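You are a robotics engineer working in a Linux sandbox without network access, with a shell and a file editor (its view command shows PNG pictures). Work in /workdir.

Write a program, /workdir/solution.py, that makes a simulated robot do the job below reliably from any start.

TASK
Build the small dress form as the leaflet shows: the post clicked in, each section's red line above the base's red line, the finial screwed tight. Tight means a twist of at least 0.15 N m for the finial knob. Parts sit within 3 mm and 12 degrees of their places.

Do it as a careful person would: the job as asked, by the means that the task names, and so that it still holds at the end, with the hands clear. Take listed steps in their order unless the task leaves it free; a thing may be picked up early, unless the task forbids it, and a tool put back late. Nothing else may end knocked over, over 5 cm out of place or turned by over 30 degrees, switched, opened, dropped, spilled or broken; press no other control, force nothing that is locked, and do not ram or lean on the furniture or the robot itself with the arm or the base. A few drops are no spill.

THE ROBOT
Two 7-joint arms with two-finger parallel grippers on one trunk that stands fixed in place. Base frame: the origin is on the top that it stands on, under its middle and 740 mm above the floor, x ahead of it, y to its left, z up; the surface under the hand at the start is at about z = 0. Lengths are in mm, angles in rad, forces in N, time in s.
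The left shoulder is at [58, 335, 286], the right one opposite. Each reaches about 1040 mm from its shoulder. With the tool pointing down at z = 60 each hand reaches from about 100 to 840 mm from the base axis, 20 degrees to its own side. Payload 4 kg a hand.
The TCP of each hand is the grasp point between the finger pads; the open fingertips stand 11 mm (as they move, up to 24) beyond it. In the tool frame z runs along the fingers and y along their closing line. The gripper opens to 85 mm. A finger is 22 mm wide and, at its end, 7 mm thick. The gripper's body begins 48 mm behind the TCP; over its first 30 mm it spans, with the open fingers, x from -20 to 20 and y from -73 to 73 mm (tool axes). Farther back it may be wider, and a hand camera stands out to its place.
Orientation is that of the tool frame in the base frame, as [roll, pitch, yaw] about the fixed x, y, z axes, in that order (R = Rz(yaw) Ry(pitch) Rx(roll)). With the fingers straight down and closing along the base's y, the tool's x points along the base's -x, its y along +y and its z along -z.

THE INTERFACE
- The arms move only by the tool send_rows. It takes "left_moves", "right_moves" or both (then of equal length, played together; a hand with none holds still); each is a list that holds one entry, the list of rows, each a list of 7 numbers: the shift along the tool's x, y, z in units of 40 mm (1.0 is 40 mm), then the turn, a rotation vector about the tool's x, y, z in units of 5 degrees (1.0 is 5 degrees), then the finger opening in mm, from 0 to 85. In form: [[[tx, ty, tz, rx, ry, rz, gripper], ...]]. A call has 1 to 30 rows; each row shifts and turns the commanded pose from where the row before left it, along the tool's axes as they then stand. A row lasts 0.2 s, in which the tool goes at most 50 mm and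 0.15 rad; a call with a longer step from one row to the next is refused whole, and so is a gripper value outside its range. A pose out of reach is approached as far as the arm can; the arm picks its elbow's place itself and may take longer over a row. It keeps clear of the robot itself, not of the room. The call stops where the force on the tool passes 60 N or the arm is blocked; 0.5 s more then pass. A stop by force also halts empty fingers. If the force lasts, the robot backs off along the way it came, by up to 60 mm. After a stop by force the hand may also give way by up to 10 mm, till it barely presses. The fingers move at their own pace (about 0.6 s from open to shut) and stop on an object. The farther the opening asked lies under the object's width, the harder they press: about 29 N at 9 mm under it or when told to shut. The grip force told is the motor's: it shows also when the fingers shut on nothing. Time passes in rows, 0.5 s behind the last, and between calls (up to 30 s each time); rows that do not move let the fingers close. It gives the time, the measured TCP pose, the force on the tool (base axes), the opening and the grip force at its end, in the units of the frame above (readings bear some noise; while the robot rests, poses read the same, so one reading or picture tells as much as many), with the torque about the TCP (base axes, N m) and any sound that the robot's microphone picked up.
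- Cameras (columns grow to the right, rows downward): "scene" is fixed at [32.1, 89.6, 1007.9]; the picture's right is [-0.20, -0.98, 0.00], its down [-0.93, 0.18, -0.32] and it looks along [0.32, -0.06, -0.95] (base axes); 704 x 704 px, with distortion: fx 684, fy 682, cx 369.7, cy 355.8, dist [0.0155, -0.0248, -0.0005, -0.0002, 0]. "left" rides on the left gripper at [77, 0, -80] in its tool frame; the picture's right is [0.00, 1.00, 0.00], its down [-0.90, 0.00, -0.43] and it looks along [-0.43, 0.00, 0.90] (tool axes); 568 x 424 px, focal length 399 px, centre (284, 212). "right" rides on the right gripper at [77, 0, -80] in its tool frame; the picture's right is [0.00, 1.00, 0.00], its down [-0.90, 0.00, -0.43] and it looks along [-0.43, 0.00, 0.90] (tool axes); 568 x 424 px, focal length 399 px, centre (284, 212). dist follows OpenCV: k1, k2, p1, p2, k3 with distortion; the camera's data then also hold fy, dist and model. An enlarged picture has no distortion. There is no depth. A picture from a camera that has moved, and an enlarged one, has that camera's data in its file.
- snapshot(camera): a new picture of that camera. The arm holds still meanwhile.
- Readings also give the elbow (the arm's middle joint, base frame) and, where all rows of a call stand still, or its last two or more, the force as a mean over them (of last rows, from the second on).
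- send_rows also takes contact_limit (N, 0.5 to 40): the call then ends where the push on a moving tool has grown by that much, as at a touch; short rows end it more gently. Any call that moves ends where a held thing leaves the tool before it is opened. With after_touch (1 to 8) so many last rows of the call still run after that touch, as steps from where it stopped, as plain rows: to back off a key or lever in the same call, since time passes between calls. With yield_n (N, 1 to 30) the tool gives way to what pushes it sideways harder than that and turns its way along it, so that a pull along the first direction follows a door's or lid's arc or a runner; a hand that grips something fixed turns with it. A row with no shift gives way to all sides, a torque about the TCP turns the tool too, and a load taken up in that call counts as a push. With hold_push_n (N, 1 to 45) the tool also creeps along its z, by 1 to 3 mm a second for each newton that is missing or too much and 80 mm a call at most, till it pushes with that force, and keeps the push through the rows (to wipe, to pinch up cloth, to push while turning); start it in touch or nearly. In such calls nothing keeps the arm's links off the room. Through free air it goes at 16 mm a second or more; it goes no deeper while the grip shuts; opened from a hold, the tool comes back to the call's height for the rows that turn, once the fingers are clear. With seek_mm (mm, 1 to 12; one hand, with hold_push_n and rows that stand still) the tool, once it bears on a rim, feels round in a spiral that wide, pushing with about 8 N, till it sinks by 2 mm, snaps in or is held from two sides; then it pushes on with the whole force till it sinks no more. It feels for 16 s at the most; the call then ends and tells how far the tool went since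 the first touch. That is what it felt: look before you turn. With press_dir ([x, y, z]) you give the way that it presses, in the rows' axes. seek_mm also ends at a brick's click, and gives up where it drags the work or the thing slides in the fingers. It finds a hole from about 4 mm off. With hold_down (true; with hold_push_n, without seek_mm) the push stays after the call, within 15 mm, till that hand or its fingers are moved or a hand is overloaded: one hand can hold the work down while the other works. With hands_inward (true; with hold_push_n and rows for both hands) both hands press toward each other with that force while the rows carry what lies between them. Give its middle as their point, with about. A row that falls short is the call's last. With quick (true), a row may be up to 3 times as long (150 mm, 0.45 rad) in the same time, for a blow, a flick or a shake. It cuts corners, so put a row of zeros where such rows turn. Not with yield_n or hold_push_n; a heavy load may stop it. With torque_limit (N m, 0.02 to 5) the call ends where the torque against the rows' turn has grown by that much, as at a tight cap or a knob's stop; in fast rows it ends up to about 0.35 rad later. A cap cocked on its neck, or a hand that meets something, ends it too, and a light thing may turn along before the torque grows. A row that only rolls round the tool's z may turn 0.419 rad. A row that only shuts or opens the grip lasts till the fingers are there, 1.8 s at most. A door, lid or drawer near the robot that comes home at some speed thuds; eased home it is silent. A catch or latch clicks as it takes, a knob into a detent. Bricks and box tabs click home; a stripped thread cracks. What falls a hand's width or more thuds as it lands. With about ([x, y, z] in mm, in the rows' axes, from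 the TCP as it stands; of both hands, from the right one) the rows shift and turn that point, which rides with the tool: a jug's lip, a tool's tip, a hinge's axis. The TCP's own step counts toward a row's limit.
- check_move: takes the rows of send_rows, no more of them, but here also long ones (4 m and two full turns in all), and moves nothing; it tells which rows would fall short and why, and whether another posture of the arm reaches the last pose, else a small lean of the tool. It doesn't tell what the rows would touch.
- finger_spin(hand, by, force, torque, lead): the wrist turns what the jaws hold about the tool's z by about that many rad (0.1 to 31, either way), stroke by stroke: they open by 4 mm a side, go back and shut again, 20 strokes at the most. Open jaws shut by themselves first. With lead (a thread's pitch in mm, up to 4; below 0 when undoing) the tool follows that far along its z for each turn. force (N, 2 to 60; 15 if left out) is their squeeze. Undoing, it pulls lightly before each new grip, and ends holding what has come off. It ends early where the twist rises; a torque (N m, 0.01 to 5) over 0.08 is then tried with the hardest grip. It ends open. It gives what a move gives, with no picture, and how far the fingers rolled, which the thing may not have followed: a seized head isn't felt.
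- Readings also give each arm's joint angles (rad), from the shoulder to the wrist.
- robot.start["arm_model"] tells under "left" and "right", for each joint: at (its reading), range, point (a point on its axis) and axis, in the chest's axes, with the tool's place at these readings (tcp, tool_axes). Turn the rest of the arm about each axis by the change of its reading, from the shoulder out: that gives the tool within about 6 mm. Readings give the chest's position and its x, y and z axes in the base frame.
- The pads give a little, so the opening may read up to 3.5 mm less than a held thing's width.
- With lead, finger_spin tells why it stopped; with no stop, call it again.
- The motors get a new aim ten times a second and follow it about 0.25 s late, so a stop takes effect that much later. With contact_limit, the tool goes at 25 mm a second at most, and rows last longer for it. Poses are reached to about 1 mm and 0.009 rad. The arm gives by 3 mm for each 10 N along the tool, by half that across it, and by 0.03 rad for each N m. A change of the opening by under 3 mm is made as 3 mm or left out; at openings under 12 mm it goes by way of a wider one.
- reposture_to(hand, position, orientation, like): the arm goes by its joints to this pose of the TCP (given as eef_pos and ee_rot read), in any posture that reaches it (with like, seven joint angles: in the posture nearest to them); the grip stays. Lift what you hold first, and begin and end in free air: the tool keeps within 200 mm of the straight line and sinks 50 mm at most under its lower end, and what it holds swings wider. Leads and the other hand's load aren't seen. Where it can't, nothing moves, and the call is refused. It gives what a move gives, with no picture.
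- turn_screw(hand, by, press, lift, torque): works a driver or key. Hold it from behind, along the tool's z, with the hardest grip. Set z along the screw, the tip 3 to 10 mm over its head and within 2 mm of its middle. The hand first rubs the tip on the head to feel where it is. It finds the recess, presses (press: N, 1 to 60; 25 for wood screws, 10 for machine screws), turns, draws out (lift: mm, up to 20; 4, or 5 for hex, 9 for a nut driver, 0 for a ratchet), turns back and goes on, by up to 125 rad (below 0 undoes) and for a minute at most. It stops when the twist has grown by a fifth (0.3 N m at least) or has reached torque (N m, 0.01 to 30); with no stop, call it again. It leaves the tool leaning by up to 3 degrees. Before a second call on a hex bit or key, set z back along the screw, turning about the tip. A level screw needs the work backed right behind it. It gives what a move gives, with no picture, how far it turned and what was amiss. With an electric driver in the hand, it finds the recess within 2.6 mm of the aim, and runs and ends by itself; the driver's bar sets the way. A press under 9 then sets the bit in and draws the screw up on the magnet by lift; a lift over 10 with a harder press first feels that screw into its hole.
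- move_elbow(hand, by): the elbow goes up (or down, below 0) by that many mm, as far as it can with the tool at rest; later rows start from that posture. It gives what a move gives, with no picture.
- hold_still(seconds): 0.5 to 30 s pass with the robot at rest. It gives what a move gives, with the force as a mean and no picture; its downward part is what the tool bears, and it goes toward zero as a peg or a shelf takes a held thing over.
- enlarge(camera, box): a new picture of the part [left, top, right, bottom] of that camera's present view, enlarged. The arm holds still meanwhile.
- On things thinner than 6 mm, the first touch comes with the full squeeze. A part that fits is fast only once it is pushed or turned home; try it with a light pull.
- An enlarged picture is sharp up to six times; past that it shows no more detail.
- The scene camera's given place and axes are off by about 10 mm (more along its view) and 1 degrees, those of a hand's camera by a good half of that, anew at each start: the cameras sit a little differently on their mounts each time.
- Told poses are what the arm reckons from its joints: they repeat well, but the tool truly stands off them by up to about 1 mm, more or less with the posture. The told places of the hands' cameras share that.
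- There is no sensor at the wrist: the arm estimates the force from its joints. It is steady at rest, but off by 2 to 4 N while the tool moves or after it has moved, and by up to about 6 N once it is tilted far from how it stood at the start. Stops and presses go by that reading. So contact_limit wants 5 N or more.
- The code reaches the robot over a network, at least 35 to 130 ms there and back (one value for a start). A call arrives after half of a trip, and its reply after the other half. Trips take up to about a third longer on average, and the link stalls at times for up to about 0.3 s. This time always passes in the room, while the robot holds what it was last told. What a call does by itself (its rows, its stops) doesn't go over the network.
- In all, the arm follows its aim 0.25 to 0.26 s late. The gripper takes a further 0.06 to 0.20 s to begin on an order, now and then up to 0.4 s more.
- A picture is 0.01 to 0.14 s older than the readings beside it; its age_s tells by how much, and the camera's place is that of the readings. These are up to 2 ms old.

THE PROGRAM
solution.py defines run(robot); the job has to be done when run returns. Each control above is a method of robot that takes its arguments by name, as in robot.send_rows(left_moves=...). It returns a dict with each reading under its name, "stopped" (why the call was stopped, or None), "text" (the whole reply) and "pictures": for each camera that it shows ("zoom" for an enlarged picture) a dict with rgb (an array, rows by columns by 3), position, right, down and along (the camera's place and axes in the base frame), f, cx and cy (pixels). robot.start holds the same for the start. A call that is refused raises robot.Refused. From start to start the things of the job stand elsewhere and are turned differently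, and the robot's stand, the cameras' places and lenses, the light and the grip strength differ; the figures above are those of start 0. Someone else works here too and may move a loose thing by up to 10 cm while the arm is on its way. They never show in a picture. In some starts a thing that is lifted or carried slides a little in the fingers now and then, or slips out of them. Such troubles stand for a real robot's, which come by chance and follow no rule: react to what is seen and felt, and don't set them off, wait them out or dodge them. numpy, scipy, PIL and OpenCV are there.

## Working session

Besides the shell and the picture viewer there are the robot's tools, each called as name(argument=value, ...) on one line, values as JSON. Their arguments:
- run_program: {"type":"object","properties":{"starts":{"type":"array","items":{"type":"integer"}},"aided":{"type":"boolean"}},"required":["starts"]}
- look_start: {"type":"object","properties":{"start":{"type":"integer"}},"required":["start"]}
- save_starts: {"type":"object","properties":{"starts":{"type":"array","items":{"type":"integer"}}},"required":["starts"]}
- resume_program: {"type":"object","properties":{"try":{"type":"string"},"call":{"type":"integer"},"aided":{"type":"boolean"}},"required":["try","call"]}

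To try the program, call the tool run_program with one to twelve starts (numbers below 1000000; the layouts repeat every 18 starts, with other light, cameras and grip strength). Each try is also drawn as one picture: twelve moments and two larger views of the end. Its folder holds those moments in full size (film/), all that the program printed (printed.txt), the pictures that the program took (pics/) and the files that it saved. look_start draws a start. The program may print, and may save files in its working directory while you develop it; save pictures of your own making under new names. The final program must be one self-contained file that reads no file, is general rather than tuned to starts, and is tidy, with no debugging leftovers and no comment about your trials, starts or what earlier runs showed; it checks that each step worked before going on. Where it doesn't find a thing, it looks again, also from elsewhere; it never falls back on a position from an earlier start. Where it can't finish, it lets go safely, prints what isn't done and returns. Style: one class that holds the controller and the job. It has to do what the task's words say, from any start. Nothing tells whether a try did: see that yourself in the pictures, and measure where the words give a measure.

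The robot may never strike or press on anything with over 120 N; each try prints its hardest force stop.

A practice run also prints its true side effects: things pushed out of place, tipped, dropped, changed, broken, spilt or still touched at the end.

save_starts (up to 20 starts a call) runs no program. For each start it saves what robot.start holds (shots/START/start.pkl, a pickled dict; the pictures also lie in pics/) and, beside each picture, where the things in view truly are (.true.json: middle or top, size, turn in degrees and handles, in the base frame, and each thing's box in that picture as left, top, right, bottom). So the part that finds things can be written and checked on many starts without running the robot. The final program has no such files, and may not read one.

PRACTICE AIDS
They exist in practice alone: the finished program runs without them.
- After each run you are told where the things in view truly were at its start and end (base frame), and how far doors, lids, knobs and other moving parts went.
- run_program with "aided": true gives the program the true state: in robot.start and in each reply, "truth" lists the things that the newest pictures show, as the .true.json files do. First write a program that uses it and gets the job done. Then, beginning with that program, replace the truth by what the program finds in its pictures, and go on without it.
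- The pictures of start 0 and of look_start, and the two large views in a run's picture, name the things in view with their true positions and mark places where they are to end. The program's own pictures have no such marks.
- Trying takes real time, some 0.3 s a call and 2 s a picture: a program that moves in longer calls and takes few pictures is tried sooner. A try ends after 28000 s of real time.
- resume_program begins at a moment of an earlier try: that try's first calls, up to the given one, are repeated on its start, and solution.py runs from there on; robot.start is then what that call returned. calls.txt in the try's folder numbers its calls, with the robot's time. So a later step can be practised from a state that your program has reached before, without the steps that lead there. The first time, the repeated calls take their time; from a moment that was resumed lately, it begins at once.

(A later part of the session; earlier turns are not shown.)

```bash
cd /workdir; pkill -f off_; ls; wc -l a_geo.py b_vis.py c_arm.py d_look.py e_job.py tw.py e8.py; cat mk.sh; cat s.sh
```

```text
a_geo.py
b_vis.py
bak30
bak33
bak37
bak38
bak44
c_arm.py
c_arm_v1.py
core.py
d_job.py
d_job_old.py
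d_look.py
dbg.py
e1.py
e10.py
e11.py
e12.py
e2.py
e3.py
e4.py
e5.py
e6.py
e7.py
e8.py
e9.py
e_job.py
e_job_v1.py
ed1.py
ed2.py
ed3.py
ed4.py
ed5.py
f1.py
f10.py
f11.py
f12.py
f13.py
f14.py
f15.py
f16.py
f17.py
f18.py
f19.py
f2.py
f20.py
f21.py
f22.py
f23.py
f24.py
f25.py
f26.py
f27.py
f28.py
f29.py
f3.py
f30.py
f31.py
f4.py
f5.py
f6.py
f7.py
f8.py
f9.py
g1.py
g2.py
g3.py
g4.py
g5.py
g6.py
g7.py
ksim.py
lib0.py
mk.sh
off.py
off.sh
off_10117.py
p1.py
p2.py
p3.py
pics
rs.sh
runs
s.sh
secposes.pkl
shapefit.py
shots
solution.py
start0
sub.py
t1.py
t2.py
t3.py
t4.py
t5.pkl
t5.py
t6.py
t7.py
t8.py
tile.py
tw.py
v
vis.py
  310 a_geo.py
  313 b_vis.py
  319 c_arm.py
  180 d_look.py
  500 e_job.py
  100 tw.py
   59 e8.py
 1781 total
cat a_geo.py b_vis.py c_arm.py d_look.py e_job.py tw.py "$@" > solution.py
# summary of a batch: sh s.sh 030
for d in runs/$1_start*; do echo "== $d $(tail -1 $d/trace.txt)"; grep "PRINT\|heard: thud\|heard: pop\|left the tool\|out of reach\|passed its limit\|Error\|Unfinished:\|crack" $d/trace.txt | cut -c1-150; done
```

```bash
cd /workdir; cat a_geo.py b_vis.py
```

```text
"""Builds the small dress form: the post, four sections, the neck disc and the finial."""
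import contextlib
import functools
import itertools
from types import SimpleNamespace

import cv2
import numpy as np
from numpy.linalg import inv, norm
from scipy import ndimage
from scipy.optimize import least_squares
from scipy.sparse.csgraph import dijkstra
from scipy.spatial import cKDTree
from scipy.spatial.transform import Rotation

HANDS = ("left", "right")
SIDE = {"left": 1, "right": -1}
OTHER = {"left": "right", "right": "left"}
UP = np.array([0.0, 0.0, 1.0])
LENS = np.array([[0.0, -0.90275, -0.43018, 76.9],
                 [1.0, 0.0, 0.0, 0.0],
                 [0.0, -0.43018, 0.90275, -80.6],
                 [0.0, 0.0, 0.0, 1.0]])
ANY, DARK, RED = range(3)
TABLE, WOOD, LINEN, CORK, WALNUT, BRASS, SCARLET, BLACK, STEEL, PAPER, BLUE, UNSEEN = range(12)
# Each material's redness, blueness and brightness against the table's (as logarithms), then their spreads.
PALETTE = np.array([(0.000, 0.00, 0.00, 0.020, 0.030, 0.40), (0.172, -0.21, 0.20, 0.018, 0.040, 0.30),
                    (0.160, -0.10, 0.00, 0.016, 0.035, 0.45), (0.250, -0.20, 0.12, 0.020, 0.028, 0.25),
                    (0.340, -0.14, -0.50, 0.045, 0.075, 0.28), (0.000, -0.80, -0.15, 0.150, 0.220, 0.45),
                    (0.950, 0.00, -0.50, 0.250, 0.090, 0.35), (0.185, 0.06, -0.75, 0.030, 0.045, 0.25),
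                    (0.187, 0.02, 0.15, 0.020, 0.040, 0.28), (0.177, 0.05, 0.72, 0.020, 0.035, 0.18),
                    (0.127, 0.24, -0.10, 0.025, 0.050, 0.50)])
SPOKES = 72


class Unfinished(Exception):
    """The job cannot go on."""


class Mishap(Exception):
    """A step went wrong and has to be tried anew."""


def unit(vector):
    return vector / np.maximum(norm(vector, axis=-1, keepdims=True), 1e-9)


def turn(vector):
    return Rotation.from_rotvec(vector).as_matrix()


def frame(rotation=np.eye(3), at=(0, 0, 0)):
    pose = np.eye(4)
    pose[:3, :3], pose[:3, 3] = rotation, at
    return pose


def spun(degrees, axis=UP):
    return frame(turn(np.radians(degrees) * np.asarray(axis)))


def lift(height):
    return frame(at=UP * height)


def twist(vector):
    return frame(turn(vector[3:]), vector[:3])


def untwist(pose):
    return np.concatenate([pose[:3, 3], Rotation.from_matrix(pose[:3, :3]).as_rotvec()])


def carry(poses, points):
    return np.asarray(points, float) @ np.swapaxes(poses[..., :3, :3], -1, -2) + (
        poses[..., None, :3, 3] if poses.ndim > 2 else poses[:3, 3])


def leaning(yaw, lean=0.0, at=(0, 0, 0)):
    """Tool pose with the camera toward `yaw`; a positive lean raises the camera over the fingers."""
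    return frame(at=at) @ spun(yaw) @ spun(180, (1, 0, 0)) @ spun(lean, (0, 1, 0))


def leverage(tools, points, axes):
    """How each joint shifts the tool (in units of 400 mm) and turns it."""
    return np.concatenate([np.cross(axes, tools[:, None, :3, 3] - points) / 400, axes], 2)


def unwound(q):
    """Of the two sets of shoulder angles that give each posture, the one that is not wound round the back."""
    both = (np.array([q, q * [1, -1, 1, 1, 1, 1, 1] + [np.pi, 0, np.pi, 0, 0, 0, 0]]) + np.pi) % (2 * np.pi) - np.pi
    faults = 2 * (np.abs(both[..., 0] - both[..., 2]) > np.pi) + (both[..., 1] < -0.2)
    return both[faults.argmin(0), np.arange(len(q))]


def tip_reach(width):
    return np.interp(width, [0, 14, 30, 50, 70, 85], [24, 24, 23.3, 21, 16.5, 11])


def path(points, kind):
    """Marks along a line on a surface; seen from outside, the dark or red side is on its left."""
    marks = []
    for start, end in zip(points, points[1:]):
        count = int(np.clip(norm(end - start) / 2, 1, 5) + norm(end - start) / 6)
        places = start + np.outer((np.arange(count) + 0.5) / count, end - start)
        marks.append(np.column_stack([places, np.tile([*unit(end - start), kind], (count, 1))]))
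    return np.vstack(marks)


def slot(a, b, z):
    return path(np.array([(a, b, z), (-a, b, z), (-a, -b, z), (a, -b, z), (a, b, z)])[::1 if z else -1], DARK)


def bore(radius, z):
    angles = np.linspace(0, 2 * np.pi, 25)[::1 if z else -1]
    return path(np.column_stack([radius * np.cos(angles), radius * np.sin(angles), 0 * angles + z]), DARK)


def wedge(spread, *stations):
    """Both borders of the red line, which runs along -y through the stations (radius, z)."""
    left, right = (np.array([(side * r * spread, -r, z) for r, z in stations]) for side in (-1, 1))
    return np.vstack([path(left, RED), path(right[::-1], RED)])


def girth(profile, angles):
    """Radii of rows (z, half length, half depth behind, half depth in front, squareness, bulge of the breast)."""
    _, a, back, front, power, bulge = profile.T[..., None]
    radii = (np.abs(np.cos(angles) / a) ** power
             + np.abs(np.sin(angles) / np.where(angles > np.pi, front, back)) ** power) ** (-1 / power)
    radii += bulge * np.exp(-((np.abs(angles - 1.5 * np.pi) - 0.55) / 0.35) ** 2)
    return radii, np.dstack([radii * np.cos(angles), radii * np.sin(angles), radii * 0 + profile[:, :1]])


def thinned(points, pitch):
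    return np.unique(np.round(points / pitch), axis=0, return_index=True)[1]


def loft(profile, paint, rings=(), marks=()):
    """A body from rows as in `girth`, or (z, radius) where it is round; `paint` gives the material at x, y, z."""
    profile = np.array([(*row, 0)[:6] if len(row) > 2 else (row[0], *[row[1]] * 3, 2, 0) for row in profile], float)
    radii, loops = girth(profile, np.linspace(0, 2 * np.pi, SPOKES + 1))
    levels = profile[:, 0] + 1e-6 * np.arange(len(profile))

    def around(loop):
        return np.vstack([loop[1:], loop[1]]) - np.vstack([loop[-2], loop[:-1]])

    points, normals, marks = [], [], list(marks)
    hull = [loops[0] * [1e-3, 1e-3, 1], *loops, loops[-1] * [1e-3, 1e-3, 1]]
    for low, high in zip(hull, hull[1:]):
        for share in np.linspace(0, 1, 2 + int(norm(high[0] - low[0]) / 3)):
            points.append(low + share * (high - low))
            normals.append(unit(np.cross(around(points[-1]), high - low)))
    for level, kind, way in rings:
        marks.append(path(np.apply_along_axis(lambda line: np.interp(level, levels, line), 0, loops)[::way], kind))
    keep = thinned(np.vstack(points), min(4, radii.max() / 6))
    skin, outward, marks = np.vstack(points)[keep], np.vstack(normals)[keep], np.vstack(marks)
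    marks = np.hstack([marks, outward[cKDTree(skin).query(marks[:, :3])[1]]])
    middle = UP * skin[:, 2].mean()
    return SimpleNamespace(points=np.array(points), normals=np.array(normals), marks=marks, levels=levels, radii=radii,
                           height=profile[-1, 0], middle=middle, span=norm(skin - middle, axis=1).max(), skin=skin,
                           outward=outward, paint=paint(*skin.T) + np.zeros(len(skin), int))


def section(tape, tape_width, *rows):
    """A foam section: linen sides with seams, tape and the red line, and cork ends round a slot."""
    profile = np.array([(*row, 0)[:6] for row in rows])
    top, (_, a, back, front, power, _) = profile[-1, 0], profile.T[..., None]

    def meridian(degrees):
        x, y = (np.sign(v) * abs(v) ** (2 / power) for v in (np.cos(np.radians(degrees)), np.sin(np.radians(degrees))))
        return girth(profile, np.arctan2(y * np.where(y < 0, front, back), x * a) % (2 * np.pi))[1][:, 0]

    def paint(x, y, z):
        return np.select([(abs(x) < 7.5) & (abs(y) < 4.5), abs(x) < -0.15 * y, z % top < 0.01], [BLACK, SCARLET, CORK], LINEN)

    bands = [(266.4, 273.6, RED), (0, 3.8, DARK), (176.2, 180, DARK), *((t - 1.8, t + 1.8, DARK) for t in (60, 120, 240, 300))]
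    marks = [path(line, kind) for low, high, kind in bands for line in (meridian(high), meridian(low)[::-1])]
    x, y, _ = meridian(273.6)[-1]
    marks += [slot(7.5, 4.5, top), slot(7.5, 4.5, 0), wedge(-x / y, (4.5, top), (-y, top))]
    rings = [(top, ANY, 1), (0, ANY, 1), (tape - tape_width / 2, DARK, 2), (tape + tape_width / 2, DARK, -2)]
    return loft(profile, paint, rings, marks)


BAR = (6.8, 3.85, 3.85, 12)
SHAPES = {
    "base": loft([(1.2, 73.8), (10, 75), (12.7, 73.4), (28, 22)], lambda x, y, z: np.where(abs(x) < -0.07 * y, SCARLET, BLACK),
                 (), [slot(7.15, 4.15, 28), wedge(0.0695, (4.15, 28), (22, 28), (73.4, 12.7))]),
    "post": loft([(0, *BAR), (34, *BAR), (34, 8.1), (40.2, 14), (43.8, 14), (43.8, *BAR), (223.2, *BAR),
                  (223.2, 2.9), (243, 2.9), (244, 2.1)], lambda x, y, z: np.where(abs(z - 39) < 5, BRASS, STEEL),
                 [(z, ANY, 1) for z in (0, 43.7, 223.1)]),
    "hip": section(17.6, 2.0, (0, 42.5, 26.9, 24.8, 2.36), (7.5, 43.7, 28.3, 25.7, 2.36), (15, 44.1, 29, 26, 2.36),
                   (22.5, 43.9, 28.9, 26, 2.36), (30, 42.8, 28, 25.8, 2.36), (37.5, 41, 26.3, 25.2, 2.36),
                   (45, 38.3, 24.4, 24.4, 2.36)),
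    "waist": section(23.0, 2.0, (0, 38.4, 24.5, 24.6, 2.36), (7.5, 36.2, 22.8, 24, 2.36), (15, 33.3, 21.2, 23, 2.36),
                     (22.5, 31.6, 20.3, 22.5, 2.36), (30, 31.7, 20.4, 22.7, 2.36), (37.5, 32.6, 20.9, 23.3, 2.36),
                     (45, 33.4, 21.5, 24.2, 2.36)),
    "bust": section(22.6, 1.9, (0, 33.5, 21.6, 24.3, 2.38), (7, 35.3, 22.5, 26, 2.38, 0.3), (14, 36.7, 23.1, 27.7, 2.38, 1.2),
                    (21, 37.9, 23.5, 29, 2.38, 2.4), (28, 38.8, 24, 28.8, 2.38, 2), (35, 39.2, 24.3, 27, 2.38, 0.6),
                    (42, 39.4, 24.5, 25.2, 2.38)),
    "shoulder": section(38.8, 1.0, (0, 39.6, 24.6, 25.4, 2.38), (6, 42.9, 24, 23.9, 2.34), (12, 46, 22.1, 21, 2.31),
                        (18, 45.4, 19.6, 17.6, 2.26), (24, 35.1, 17.3, 15.5, 2.21), (30, 20.4, 15.6, 14.1, 2.17),
                        (35, 15.4, 14.4, 12.7, 2.13), (40, 14.2, 13.2, 12.6, 2.09), (48, 13.3, 12.9, 12.4, 2.04)),
    "disc": loft([(0, 15), (1, 16), (9, 16), (10, 15)], lambda x, y, z: WALNUT, (), [bore(3.5, 10), bore(3.5, 0)]),
    "finial": loft([(0, 10.9), (3.1, 10.9), (4.9, 8.95), (12.2, 8.95), (15.3, 13.35), (26.8, 13.1), (34, 3.9)],
                   lambda x, y, z: np.where(z < 12.3, BRASS, WALNUT), [(0, ANY, 1), (12.2, ANY, 1)], [bore(2.6, 0)]),
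    "finger": loft([(-60, 10, 16, 2, 8), (-12, 10, 10, 2, 8), (0, 10, 4, 2, 8)], lambda x, y, z: BLACK, [(0, ANY, 1)]),
}
SECTIONS = ("hip", "waist", "bust", "shoulder")
ORDER = ("post", *SECTIONS, "disc", "finial")
KINDS = (("base",), ("post",), SECTIONS, ("disc", "finial"))
ROUND = np.array([spun(angle) for angle in range(0, 360, 15)])
SYMMETRY = {"post": ROUND[::12], "disc": ROUND, "finial": ROUND, **{name: ROUND[:1] for name in SECTIONS}}


@functools.cache
def hand_balls(width):
    """The hand as balls (x, y, z, radius with margin) in the tool frame; the pads come first."""
    half, tip = width / 2, tip_reach(width)
    balls = [(x, side * (half + 4), z, 4) for side in (-1, 1) for x in (-7.5, 0, 7.5) for z in tip - np.arange(4, 38, 8)]
    for side, x, share in itertools.product((-1, 1), (-10, 10), np.linspace(0, 1, 4)):
        balls.append((x, side * np.interp(share, (0, 1), (half + 20, 62)), np.interp(share, (0, 1), (tip - 46, -75)), 13))
        balls.append((x, side * np.interp(share, (0, 1), (half + 12, 8)), np.interp(share, (0, 1), (tip - 40, -60)), 12))
    balls += [(0, y, -85, 27) for y in (-18, 18)] + [(0, 0, z, 42) for z in (-115, -150)]
    balls += [(-47, y, z, 17) for y in (-9, 9) for z in (-96, -114)] + [(85, 0, -105, 28), (58, 0, -128, 24)]
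    balls += [(62, y, -156, 30) for y in (-32, 0, 32)] + [(0, 0, z, 56) for z in range(-190, -320, -30)]
    return np.array(balls, float)


def part_balls(name):
    skin = SHAPES[name].skin
    return np.pad(skin[thinned(skin, 14.0)], ((0, 0), (0, 1)), constant_values=4.0)


def ball_points(balls):
    index = np.arange(60) + 0.5
    z = index / 30 - 1
    spread = np.column_stack([np.sqrt(1 - z * z) * np.cos(2.4 * index), np.sqrt(1 - z * z) * np.sin(2.4 * index), z])
    return (balls[:, None, :3] + balls[:, None, 3:] * spread).reshape(-1, 3)


def sheet_points(corner, along, across, pitch):
    lines = [np.linspace(0, 1, int(norm(side) / pitch) + 1)[:, None] * side for side in (along, across)]
    return (corner + lines[0][:, None] + lines[1]).reshape(-1, 3)


STAND = ball_points(np.vstack([np.linspace((-19, 0, 110, 22), (-190, 0, 950, 22), 40),
                               np.linspace((-40, 0, 105, 25), (50, 0, 105, 25), 5),
                               np.linspace((0, 0, 0, 55), (0, 0, 60, 50), 3),
                               *(np.linspace((60, y, 0, 55), (60, y, 290, 50), 10) for y in (-330, 330))]))
SEEDS = np.array([(0.5 + swivel, 0.5, swivel, 1.8, roll, pitch, 0)
                  for swivel in (-1.2, 0, 1.2) for roll in (-1, 1) for pitch in (-1, 1)])
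GRID = np.array([-100.0, -900.0])
CELL = 2.0
GRID_SHAPE = (500, 900)
BOARD = 9.0
SOCKET_FLOOR = 10.0
SOCKET_RIM = 28.0
COLLAR = 43.8
STUD = 20.8
BACK_OFF = 70.0
HOVER = 20.0
EASE = 0.5


def grip_ways(name):
    """Ways to hold a part, each as the tool's pose at the place of contact, how far back the TCP stands, and a cost."""
    if name == "post":
        return [(leaning(yaw, lean, UP * z), depth, 0.6 * (lean > 0) + 0.5 * (z > 100) + abs(abs(lean) - 45) / 40 + depth / 3 - 4)
                for yaw in (0, 90) for z in (80, 160) for lean in (-75, -65, -55, -45, -35, 55, 65, 75, 85) for depth in (13, 22)]
    if name == "finial":
        return [(leaning(0, 0, UP * 21), 7, 0), (leaning(0, 180, UP * 21), 15, 1)] + [
            (leaning(0, lean, UP * 21) @ frame(at=(-offset * np.sin(np.radians(2 * lean)), 0, 0)), depth,
             abs(abs(lean) % 90 - 45) / 30 + 3 - offset)
            for lean in (-135, -125, -65, -55, -45, -35, 35, 45, 55, 65, 90, 115, 135) for offset, depth in ((3, 15.3), (0, 18.5))]
    if name == "disc":
        return ([(leaning(0, 0, UP * 5), 21, 0)] + [(leaning(0, lean, UP * 5), 18, 3) for lean in (-55, 55)]
                + [(leaning(0, lean, UP * 8.5) @ frame(at=(6.5 * np.sign(lean), 0, 0)), 18.6, abs(lean) / 30)
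                   for lean in (-50, -35, -20, 20, 35, 50)])
    height = SHAPES[name].height
    flip = lift(height) @ spun(180, (0, 1, 0))
    ways = [(spun(yaw) @ leaning(0, lean, (-np.sign(lean) * offset, 0, 29)), 0, abs(lean) / 100 + offset / 15)
            for yaw in (0, 180) for lean in (0, -20, 20, -30, -38, -45, 45, 52, 60, 70) for offset in (0, 8, 16) if lean or not offset]
    ways += [(leaning(yaw, lean, UP * 29), 8, 1.5) for yaw in (0, 180) for lean in (0, -25, 25)]
    flipped = [(flip @ spun(yaw) @ leaning(0, lean, (-np.sign(lean) * offset, 0, 29)), depth, 1) for yaw in (0, 180)
               for lean, offset, depth in ((0, 0, 0), (0, 0, 8), (-30, 8, 6), (30, 8, 6), (-45, 8, 0), (45, 8, 0))]
    by_the_ends = [(lift(height / 2) @ spun(roll, (1, 0, 0)) @ leaning(yaw, lean, UP * 16 * (name != "shoulder")), 18, 1)
                   for roll in (-90, 90) for yaw in (0, 180) for lean in (-25, 0, 25)]
    if name == "shoulder":
        return (flipped + by_the_ends + [(leaning(yaw, 0, UP * 42), 18, 0) for yaw in range(0, 360, 30)]
< truncated lines 290-344 >
        keep = keep[~inside(SHAPES[name], carry(inv(pose), lines), 1.5).any(1)]
    return points[keep], across[keep], kinds[keep]


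def pixels(shot, local):
    return shot.centre + shot.f * local[..., :2] / local[..., 2:]


def unmasked(shot):
    """Where the picture is not hidden by the hand's own fingers."""
    mask = np.ones(shot.rgb.shape[:2], np.uint8)
    half, tip = shot.width / 2, tip_reach(shot.width)
    for box in (((-12, 12), (half - 0.5, half + 15), (tip - 45, tip + 1.5)),
                ((-20, 20), (half - 1, half + 35), (-60, tip - 38))):
        for side in (-1, 1):
            corners = carry(inv(shot.camera) @ shot.tool, np.array(list(itertools.product(*box))) * [1, side, 1])
            cv2.fillConvexPoly(mask, cv2.convexHull(pixels(shot, corners).round().astype(np.int32)), 0)
    return mask


def tones(shot, blur):
    """Brightness, redness and yellowness of a picture."""
    if blur not in shot.cache:
        rgb = shot.rgb.astype(np.float32)
        rgb *= 110 / np.percentile(rgb[::4, ::4].mean(2), 70)
        total = rgb.sum(2) + 30
        planes = [np.log(total + 30), 3 * (rgb[..., 0] - rgb[..., 1]) / total, 3 * (rgb[..., 1] - rgb[..., 2]) / total]
        shot.cache[blur] = cv2.GaussianBlur(np.dstack(planes).astype(np.float32), (0, 0), blur)
    return shot.cache[blur]


def match(shape, pose, shot, reach, covers):
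    """For each edge point of the shape: how far across it (mm) the picture's edges lie, and how clear they are."""
    to_camera = inv(shot.camera) @ pose
    points, across, kinds = outline(shape, inv(to_camera)[:3, 3], covers)
    local = carry(to_camera, points)
    uv = pixels(shot, local)
    seen = (local[:, 2] > 20) & (ndimage.map_coordinates(unmasked(shot), uv.T[::-1], order=0) > 0)
    if seen.sum() < 10 + 0.15 * len(seen):
        return None
    points, across, kinds, local, uv = (values[seen] for values in (points, across, kinds, local, uv))
    normal = (across @ to_camera[:3, :3].T)[:, :2]
    flat, scale = unit(normal), shot.f / local[:, 2] / norm(normal, axis=1)
    step = max(0.5, round(reach * np.median(scale) / 6) / 2)
    offsets = np.arange(-14, 15) * step
    where = (uv[:, None] + flat[:, None] * offsets[:, None]).astype(np.float32)
    along = (flat[:, None, ::-1] * [2, -2] * max(step, 1)).astype(np.float32)
    line = np.mean([cv2.remap(tones(shot, max(1.0, 0.8 * step)), where + k * along, None, cv2.INTER_LINEAR,
                              borderMode=cv2.BORDER_REPLICATE) for k in (-1, 0, 1)], 0)
    slope = (line[:, 2:] - line[:, :-2]) * max(1, 1 / step)
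    answer = np.choose(kinds[:, None], [norm(slope * [0.6, 2, 2], axis=2), slope[..., 0] * 0.6, -slope[..., 1]])
    before, here, after = answer[:, :-2], np.maximum(answer[:, 1:-1], 0), answer[:, 2:]
    peak = (here > before) & (here >= after)
    fine = np.where(peak, (before - after) / (2 * np.minimum(before + after - 2 * here, -1e-9)), 0)
    clear = peak * here ** 2 / (here ** 2 + 0.06 ** 2) * np.sqrt(here / answer.max(1, keepdims=True).clip(1e-6))
    return np.hstack([across, np.cross(points - shape.middle, across)]), (offsets[2:-2] + fine * step) / scale[:, None], clear


def fit(name, pose, shots, slack, reaches, covers=(), leeway=0.5):
    """Moves a part onto the pictures' edges. `slack` is the doubt in mm and degrees.

    The score, from 0 to 1, is the share of its edges that are found within about `leeway` mm.
    """
    shape, middle = SHAPES[name], frame(at=SHAPES[name].middle)
    start, stiff = pose, 1 / (np.array(slack, float) * np.repeat([1, np.pi / 180], 3)) ** 2
    stiff[5] *= 1e8 if name in ("disc", "finial") else 1
    for reach in reaches:
        found = [m for m in (match(shape, pose, shot, reach, covers) for shot in shots) if m]
        if not found:
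            return pose, 0.0
        jacobian, gaps, clear = map(np.vstack, zip(*found))
        drift, change = untwist(inv(start @ middle) @ pose @ middle), np.zeros(6)
        for width in reach * np.array([0.7, 0.5, 0.35, 0.25, 0.2, 0.2]):
            miss = gaps - (jacobian @ change)[:, None]
            like = clear * np.exp(-0.5 * (miss / width) ** 2)
            weight, miss = like.max(1), miss[np.arange(len(miss)), like.argmax(1)]
            scaled = jacobian.T * weight / (3 * width) ** 2
            change += np.linalg.solve(scaled @ jacobian + np.diag(stiff), scaled @ miss - stiff * (drift + change))
        pose = pose @ middle @ twist(change) @ inv(middle)
    return pose, (clear * np.exp(-0.5 * ((gaps - (jacobian @ change)[:, None]) / leeway) ** 2)).max(1).mean()


def hues(rgb):
    light = np.log(cv2.GaussianBlur(rgb.astype(np.float32), (0, 0), 1.2) + 6)
    red, blue = light[..., 0] - light[..., 1], light[..., 2] - light[..., 1]
    return np.dstack([red + 0.55 * blue, blue, light[..., 1]])


def table_colour(shot):
    """The colour of the table in a wide picture, where it is the greenest of the large areas."""
    colours = hues(shot.rgb).reshape(-1, 3)
    return np.median(colours[colours[:, 0] < np.percentile(colours[:, 0], 10) + 0.05], 0)


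def materials(shot, table):
    """The likeliest material at each pixel."""
    colours = hues(shot.rgb) - table
    for brightness in (0.3, 1):
        misses = (((colours[..., None, :] - PALETTE[:, :3]) / PALETTE[:, 3:]) ** 2) @ [1, 1, brightness]
        labels = (np.log1p(misses / 6) * 4.5 + 0.4 * np.log(PALETTE[:, 3:]).sum(1)).argmin(-1)
        ground = labels <= WOOD
        if ground.mean() > 0.1:
            colours[..., 2] -= np.median((colours[..., 2] - PALETTE[labels, 2])[ground])
    return cv2.medianBlur(labels.astype(np.uint8), 3)


def labels_at(shot, points):
    uv = pixels(shot, carry(inv(shot.camera), points)).round().clip(0, np.array(shot.labels.shape[::-1]) - 1).astype(int)
    return shot.labels[uv[..., 1], uv[..., 0]]


@functools.cache
def rests(name):
    """Every way in which a part can lie, as poses with its middle at the origin, and how high that middle then is."""
    shape = SHAPES[name]
    rolls = np.array([spun(angle, (1, 0, 0)) @ frame(at=-shape.middle) for angle in range(0, 360, 2)])
    heights = -carry(rolls, shape.skin)[..., 2].min(1)
    steady = (heights == ndimage.minimum_filter1d(heights, 17, mode="wrap")) & (heights < 50)
    steady[{"base": 1, "disc": 46, "post": 91, "finial": 91}.get(name, 180):] = False
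    yaws = np.array([spun(angle) for angle in range(0, 360, 4 if name == "post" else 15)])
    return (yaws @ rolls[steady, None]).reshape(-1, 4, 4), np.repeat(heights[steady], len(yaws))


@functools.cache
def layings(name):
    """Poses in which to let go of a part on level ground, the state that each leaves it in, and how unsure that is.

    A section may also be let go at a tilt, to tip onto its foot or roll onto its side; last comes which poses are such.
    """
    (turns, heights), found = rests(name), []
    for rest in turns[heights < 1.5 * heights.min()][::90 if name == "post" else 24]:
        upright = rest[2, 2] > 0.99
        tilts = ([spun(angle, (1, 0, 0)) for angle in (-38, -30, 30, 38)] if upright else
                 [spun(angle) for angle in (-70, -55, 55, 70) if rest[2, 2] > -0.9])
        for yaw in ROUND[::24 if upright and name not in SECTIONS else 2]:
            state = found[-1][1] + 1 if found else 0
            found += [(yaw @ rest @ turned, state, 1.0 - upright, False) for turned in SYMMETRY[name]]
            found += [(yaw @ rest @ tilt, state, 9 - 2 * np.trace(tilt), True) for tilt in tilts if name in SECTIONS]
    poses, states, risks, tilted = map(np.array, zip(*found))
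    poses[:, :3, 3] -= carry(poses, [SHAPES[name].middle])[:, 0]
    poses[:, 2, 3] -= carry(poses, SHAPES[name].skin)[..., 2].min(1)
    return poses, states, risks, tilted


@functools.cache
def patches(name, count):
    """About `count` samples of a part's surface: places, normals, areas, and what each material found there is worth."""
    shape = SHAPES[name]
    telling = shape.paint == (BRASS if name == "post" else SCARLET)
    keep = np.random.default_rng(0).random(len(shape.skin)) < count / len(shape.skin) * np.where(telling, 3, 1)
    worth = np.full((keep.sum(), UNSEEN + 1), -1.0)
    worth[:, [*set(shape.paint), PAPER, UNSEEN, *(LINEN, CORK) * (name == "base")]] = 0
    worth[np.arange(keep.sum()), shape.paint[keep]] = 1
    return shape.skin[keep], shape.outward[keep], worth * len(shape.skin) / count


def likeness(name, poses, shots, count=400):
    """For each pose: how much of the part's visible surface has the right colour less the wrong, and how much shows."""
    points, normals, worth = patches(name, count)
    gain, shown = np.zeros((2, len(poses)))
    for shot in shots:
        eyes = carry(inv(poses), [shot.camera[:3, 3]])[:, 0]
        facing = np.maximum(unit(eyes - SHAPES[name].middle) @ normals.T, 0)
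        found = labels_at(shot, carry(poses, points))
        gain += (facing * worth[np.arange(len(points)), found]).sum(1)
        shown += (facing * (found != UNSEEN)).sum(1) * worth.max()
    return gain, shown


def coloured(name, pose, shots):
    """Whether the pictures show a part's colours where it is taken to be; of the shiny post only the collar counts."""
    if name == "post":
        collar = carry(pose, SHAPES[name].skin[SHAPES[name].paint == BRASS])
        return any((labels_at(shot, collar) == BRASS).mean() > 0.3 for shot in shots)
    (gain,), (shown,) = likeness(name, pose[None], shots, 1500)
    return gain > 0.2 * shown


def rays(shot, uv, height):
    """Where the lines of sight through these pixels cross a level plane."""
    sight = np.column_stack([(uv - shot.centre) / shot.f, np.ones(len(uv))]) @ shot.camera[:3, :3].T
    return shot.camera[:3, 3] + sight * ((height - shot.camera[2, 3]) / np.minimum(sight[:, 2], -1e-3))[:, None]


def table_top(shot):
    """The part of a picture that lies within the table's edges."""
    mask = np.zeros(shot.labels.shape, np.uint8)
    bare = np.argwhere(ndimage.binary_opening(shot.labels == TABLE, np.ones((9, 9))))[:, ::-1]
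    if len(bare):
        cv2.fillConvexPoly(mask, cv2.convexHull(bare.astype(np.int32)), 1)
    return ndimage.maximum_filter(mask, 15) > 0


def places(name, shot, tree, count):
    """Up to `count` places on the table that look like the part from above and that nothing in `tree` hides."""
    shape, (turns, heights) = SHAPES[name], rests(name)
    scale = shot.f / shot.camera[2, 3]
    window, pitch, share = {"base": (2, 12, 0.3), "post": (0.7, 6, 0.5)}.get(name, (0.7, 6, 0.7))
    size, stride = int(window * shape.radii.max() * scale) + 1, int(pitch * scale) + 1
    dense = ndimage.uniform_filter(np.isin(shot.labels, shape.paint).astype(float), size)[::stride, ::stride]
    uv = np.argwhere((dense > share) & table_top(shot)[::stride, ::stride])[:, ::-1] * stride
    spots = rays(shot, uv, 20)
    keep = tree.query(np.linspace(spots, shot.camera[:3, 3], 40), distance_upper_bound=16)[0].min(0) >= 16
    uv, spots, found = uv[keep], spots[keep], []
    if keep.any():
        poses = np.repeat(turns[:, None], len(uv), 1)
        poses[..., :3, 3] += [rays(shot, uv, height + 6) for height in heights]
        gain, shown = np.array([likeness(name, row, [shot], 120) for row in poses]).transpose(1, 0, 2)
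        gain = (gain * (gain > 0.3 * shown)).max(0)
        while gain.max() > 0 and len(found) < count:
            found.append(spots[gain.argmax()])
            gain[norm(spots - found[-1], axis=1) < 1.3 * shape.span] = 0
    return found


def climb(name, pose, shots):
    """Shifts and turns a guess at a part's pose until its colours agree best with the pictures."""
    shape, rng = SHAPES[name], np.random.default_rng(0)
    tilt = 0.7 * (name != "base") / shape.span
    for size in (5, 5, 4, 3, 2.5, 2, 1.5, 1):
        steps, middle = rng.normal(size=(80, 6)) * size * [1, 1, 1, tilt, tilt, 1 / shape.span], frame(at=carry(pose, shape.middle))
        gain = likeness(name, np.array([middle @ twist(step) @ inv(middle) @ pose for step in steps]), shots)[0]
        pose = middle @ twist(steps[np.argsort(-gain)[:6]].mean(0)) @ inv(middle) @ pose
    return pose


def proposals(name, place, shots, turns, count):
    """The poses near a place, turned in the ways given and unlike each other, whose colours agree best with the pictures."""
    grid = np.array(list(itertools.product(range(-12, 13, 4), range(-12, 13, 4), [6]))) + place * [1, 1, 0]
    poses = np.repeat(turns[:, None], len(grid), 1)
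    poses[..., :3, 3] += grid - carry(turns, SHAPES[name].skin)[..., 2].min(1)[:, None, None] * UP
    tries = np.array([row[likeness(name, row, shots, 120)[0].argmax()] for row in poses])
    chosen = []
    for pose in tries[np.argsort(-likeness(name, tries, shots, 1500)[0])]:
        if len(chosen) < count and all(np.trace(pose[:3, :3].T @ other[:3, :3]) < 2 for other in chosen):
            chosen.append(pose)
    return [climb(name, pose, shots) for pose in chosen]


def rivals(name, pose, shots):
    """Poses that are easily taken for this one."""
    if name == "base":
        turned = pose @ np.array([spun(angle) for angle in range(0, 360, 3)])
        return [turned[likeness(name, turned, shots, 6000)[0].argmax()]]
    if name == "post":
        slid = np.array([lift(up) @ pose @ way @ lift(along) for way in (np.eye(4), lift(223) @ spun(180, (1, 0, 0)))
                         for up in range(-24, 25, 4) for along in range(-40, 41, 4)])
        return slid[np.argsort(-likeness(name, slid, shots, 1500)[0])[:8]]
    return [pose @ spun(180)]


def recognise(name, place, shots, covers, tumbled):
    """The best score and pose of a part near a place: colours propose ways in which it may lie, and edges decide.

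    A part that has tumbled may lean on something, so that it can be turned any way.
    """
    def settle(pose):
        swing = {"base": (2, 2, 8), "post": (8, 8, 0.3)}.get(name, (8, 8, 8))
        pose = fit(name, pose, shots, (5, 5, 5, *swing), (8, 5, 3, 2), covers)[0]
        scores = [fit(name, pose, [shot], (2, 2, 2, 0.7, 0.7, 0.7), (2, 1.5), covers, 0.3)[1] for shot in shots]
        return np.mean([score for score in scores if score] or 0) * coloured(name, pose, shots), pose

    def better(best, poses):
        return max([best, *map(settle, poses)], key=lambda result: result[0])

    turns, count = rests(name)[0], 3
    if tumbled and name not in ("base", "post"):
        turns, count = [frame(rotation) for rotation in Rotation.random(900, 0).as_matrix()] @ frame(at=-SHAPES[name].middle), 6
    best = better((-1, None), proposals(name, place, shots, turns, count))
    best = better(best, rivals(name, best[1], shots))
    return better(best, [best[1] @ spun(90)] * (name == "post"))


def bedded(name, pose):
    """A pose as seen from afar, corrected so that the part rests on the table or a board if it nearly does."""
    lowest = carry(pose, SHAPES[name].skin)[:, 2].min()
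    sunk = BOARD * (lowest > BOARD / 2) - lowest
    return lift(sunk * (abs(sunk) < 4 and name != "post")) @ pose
```

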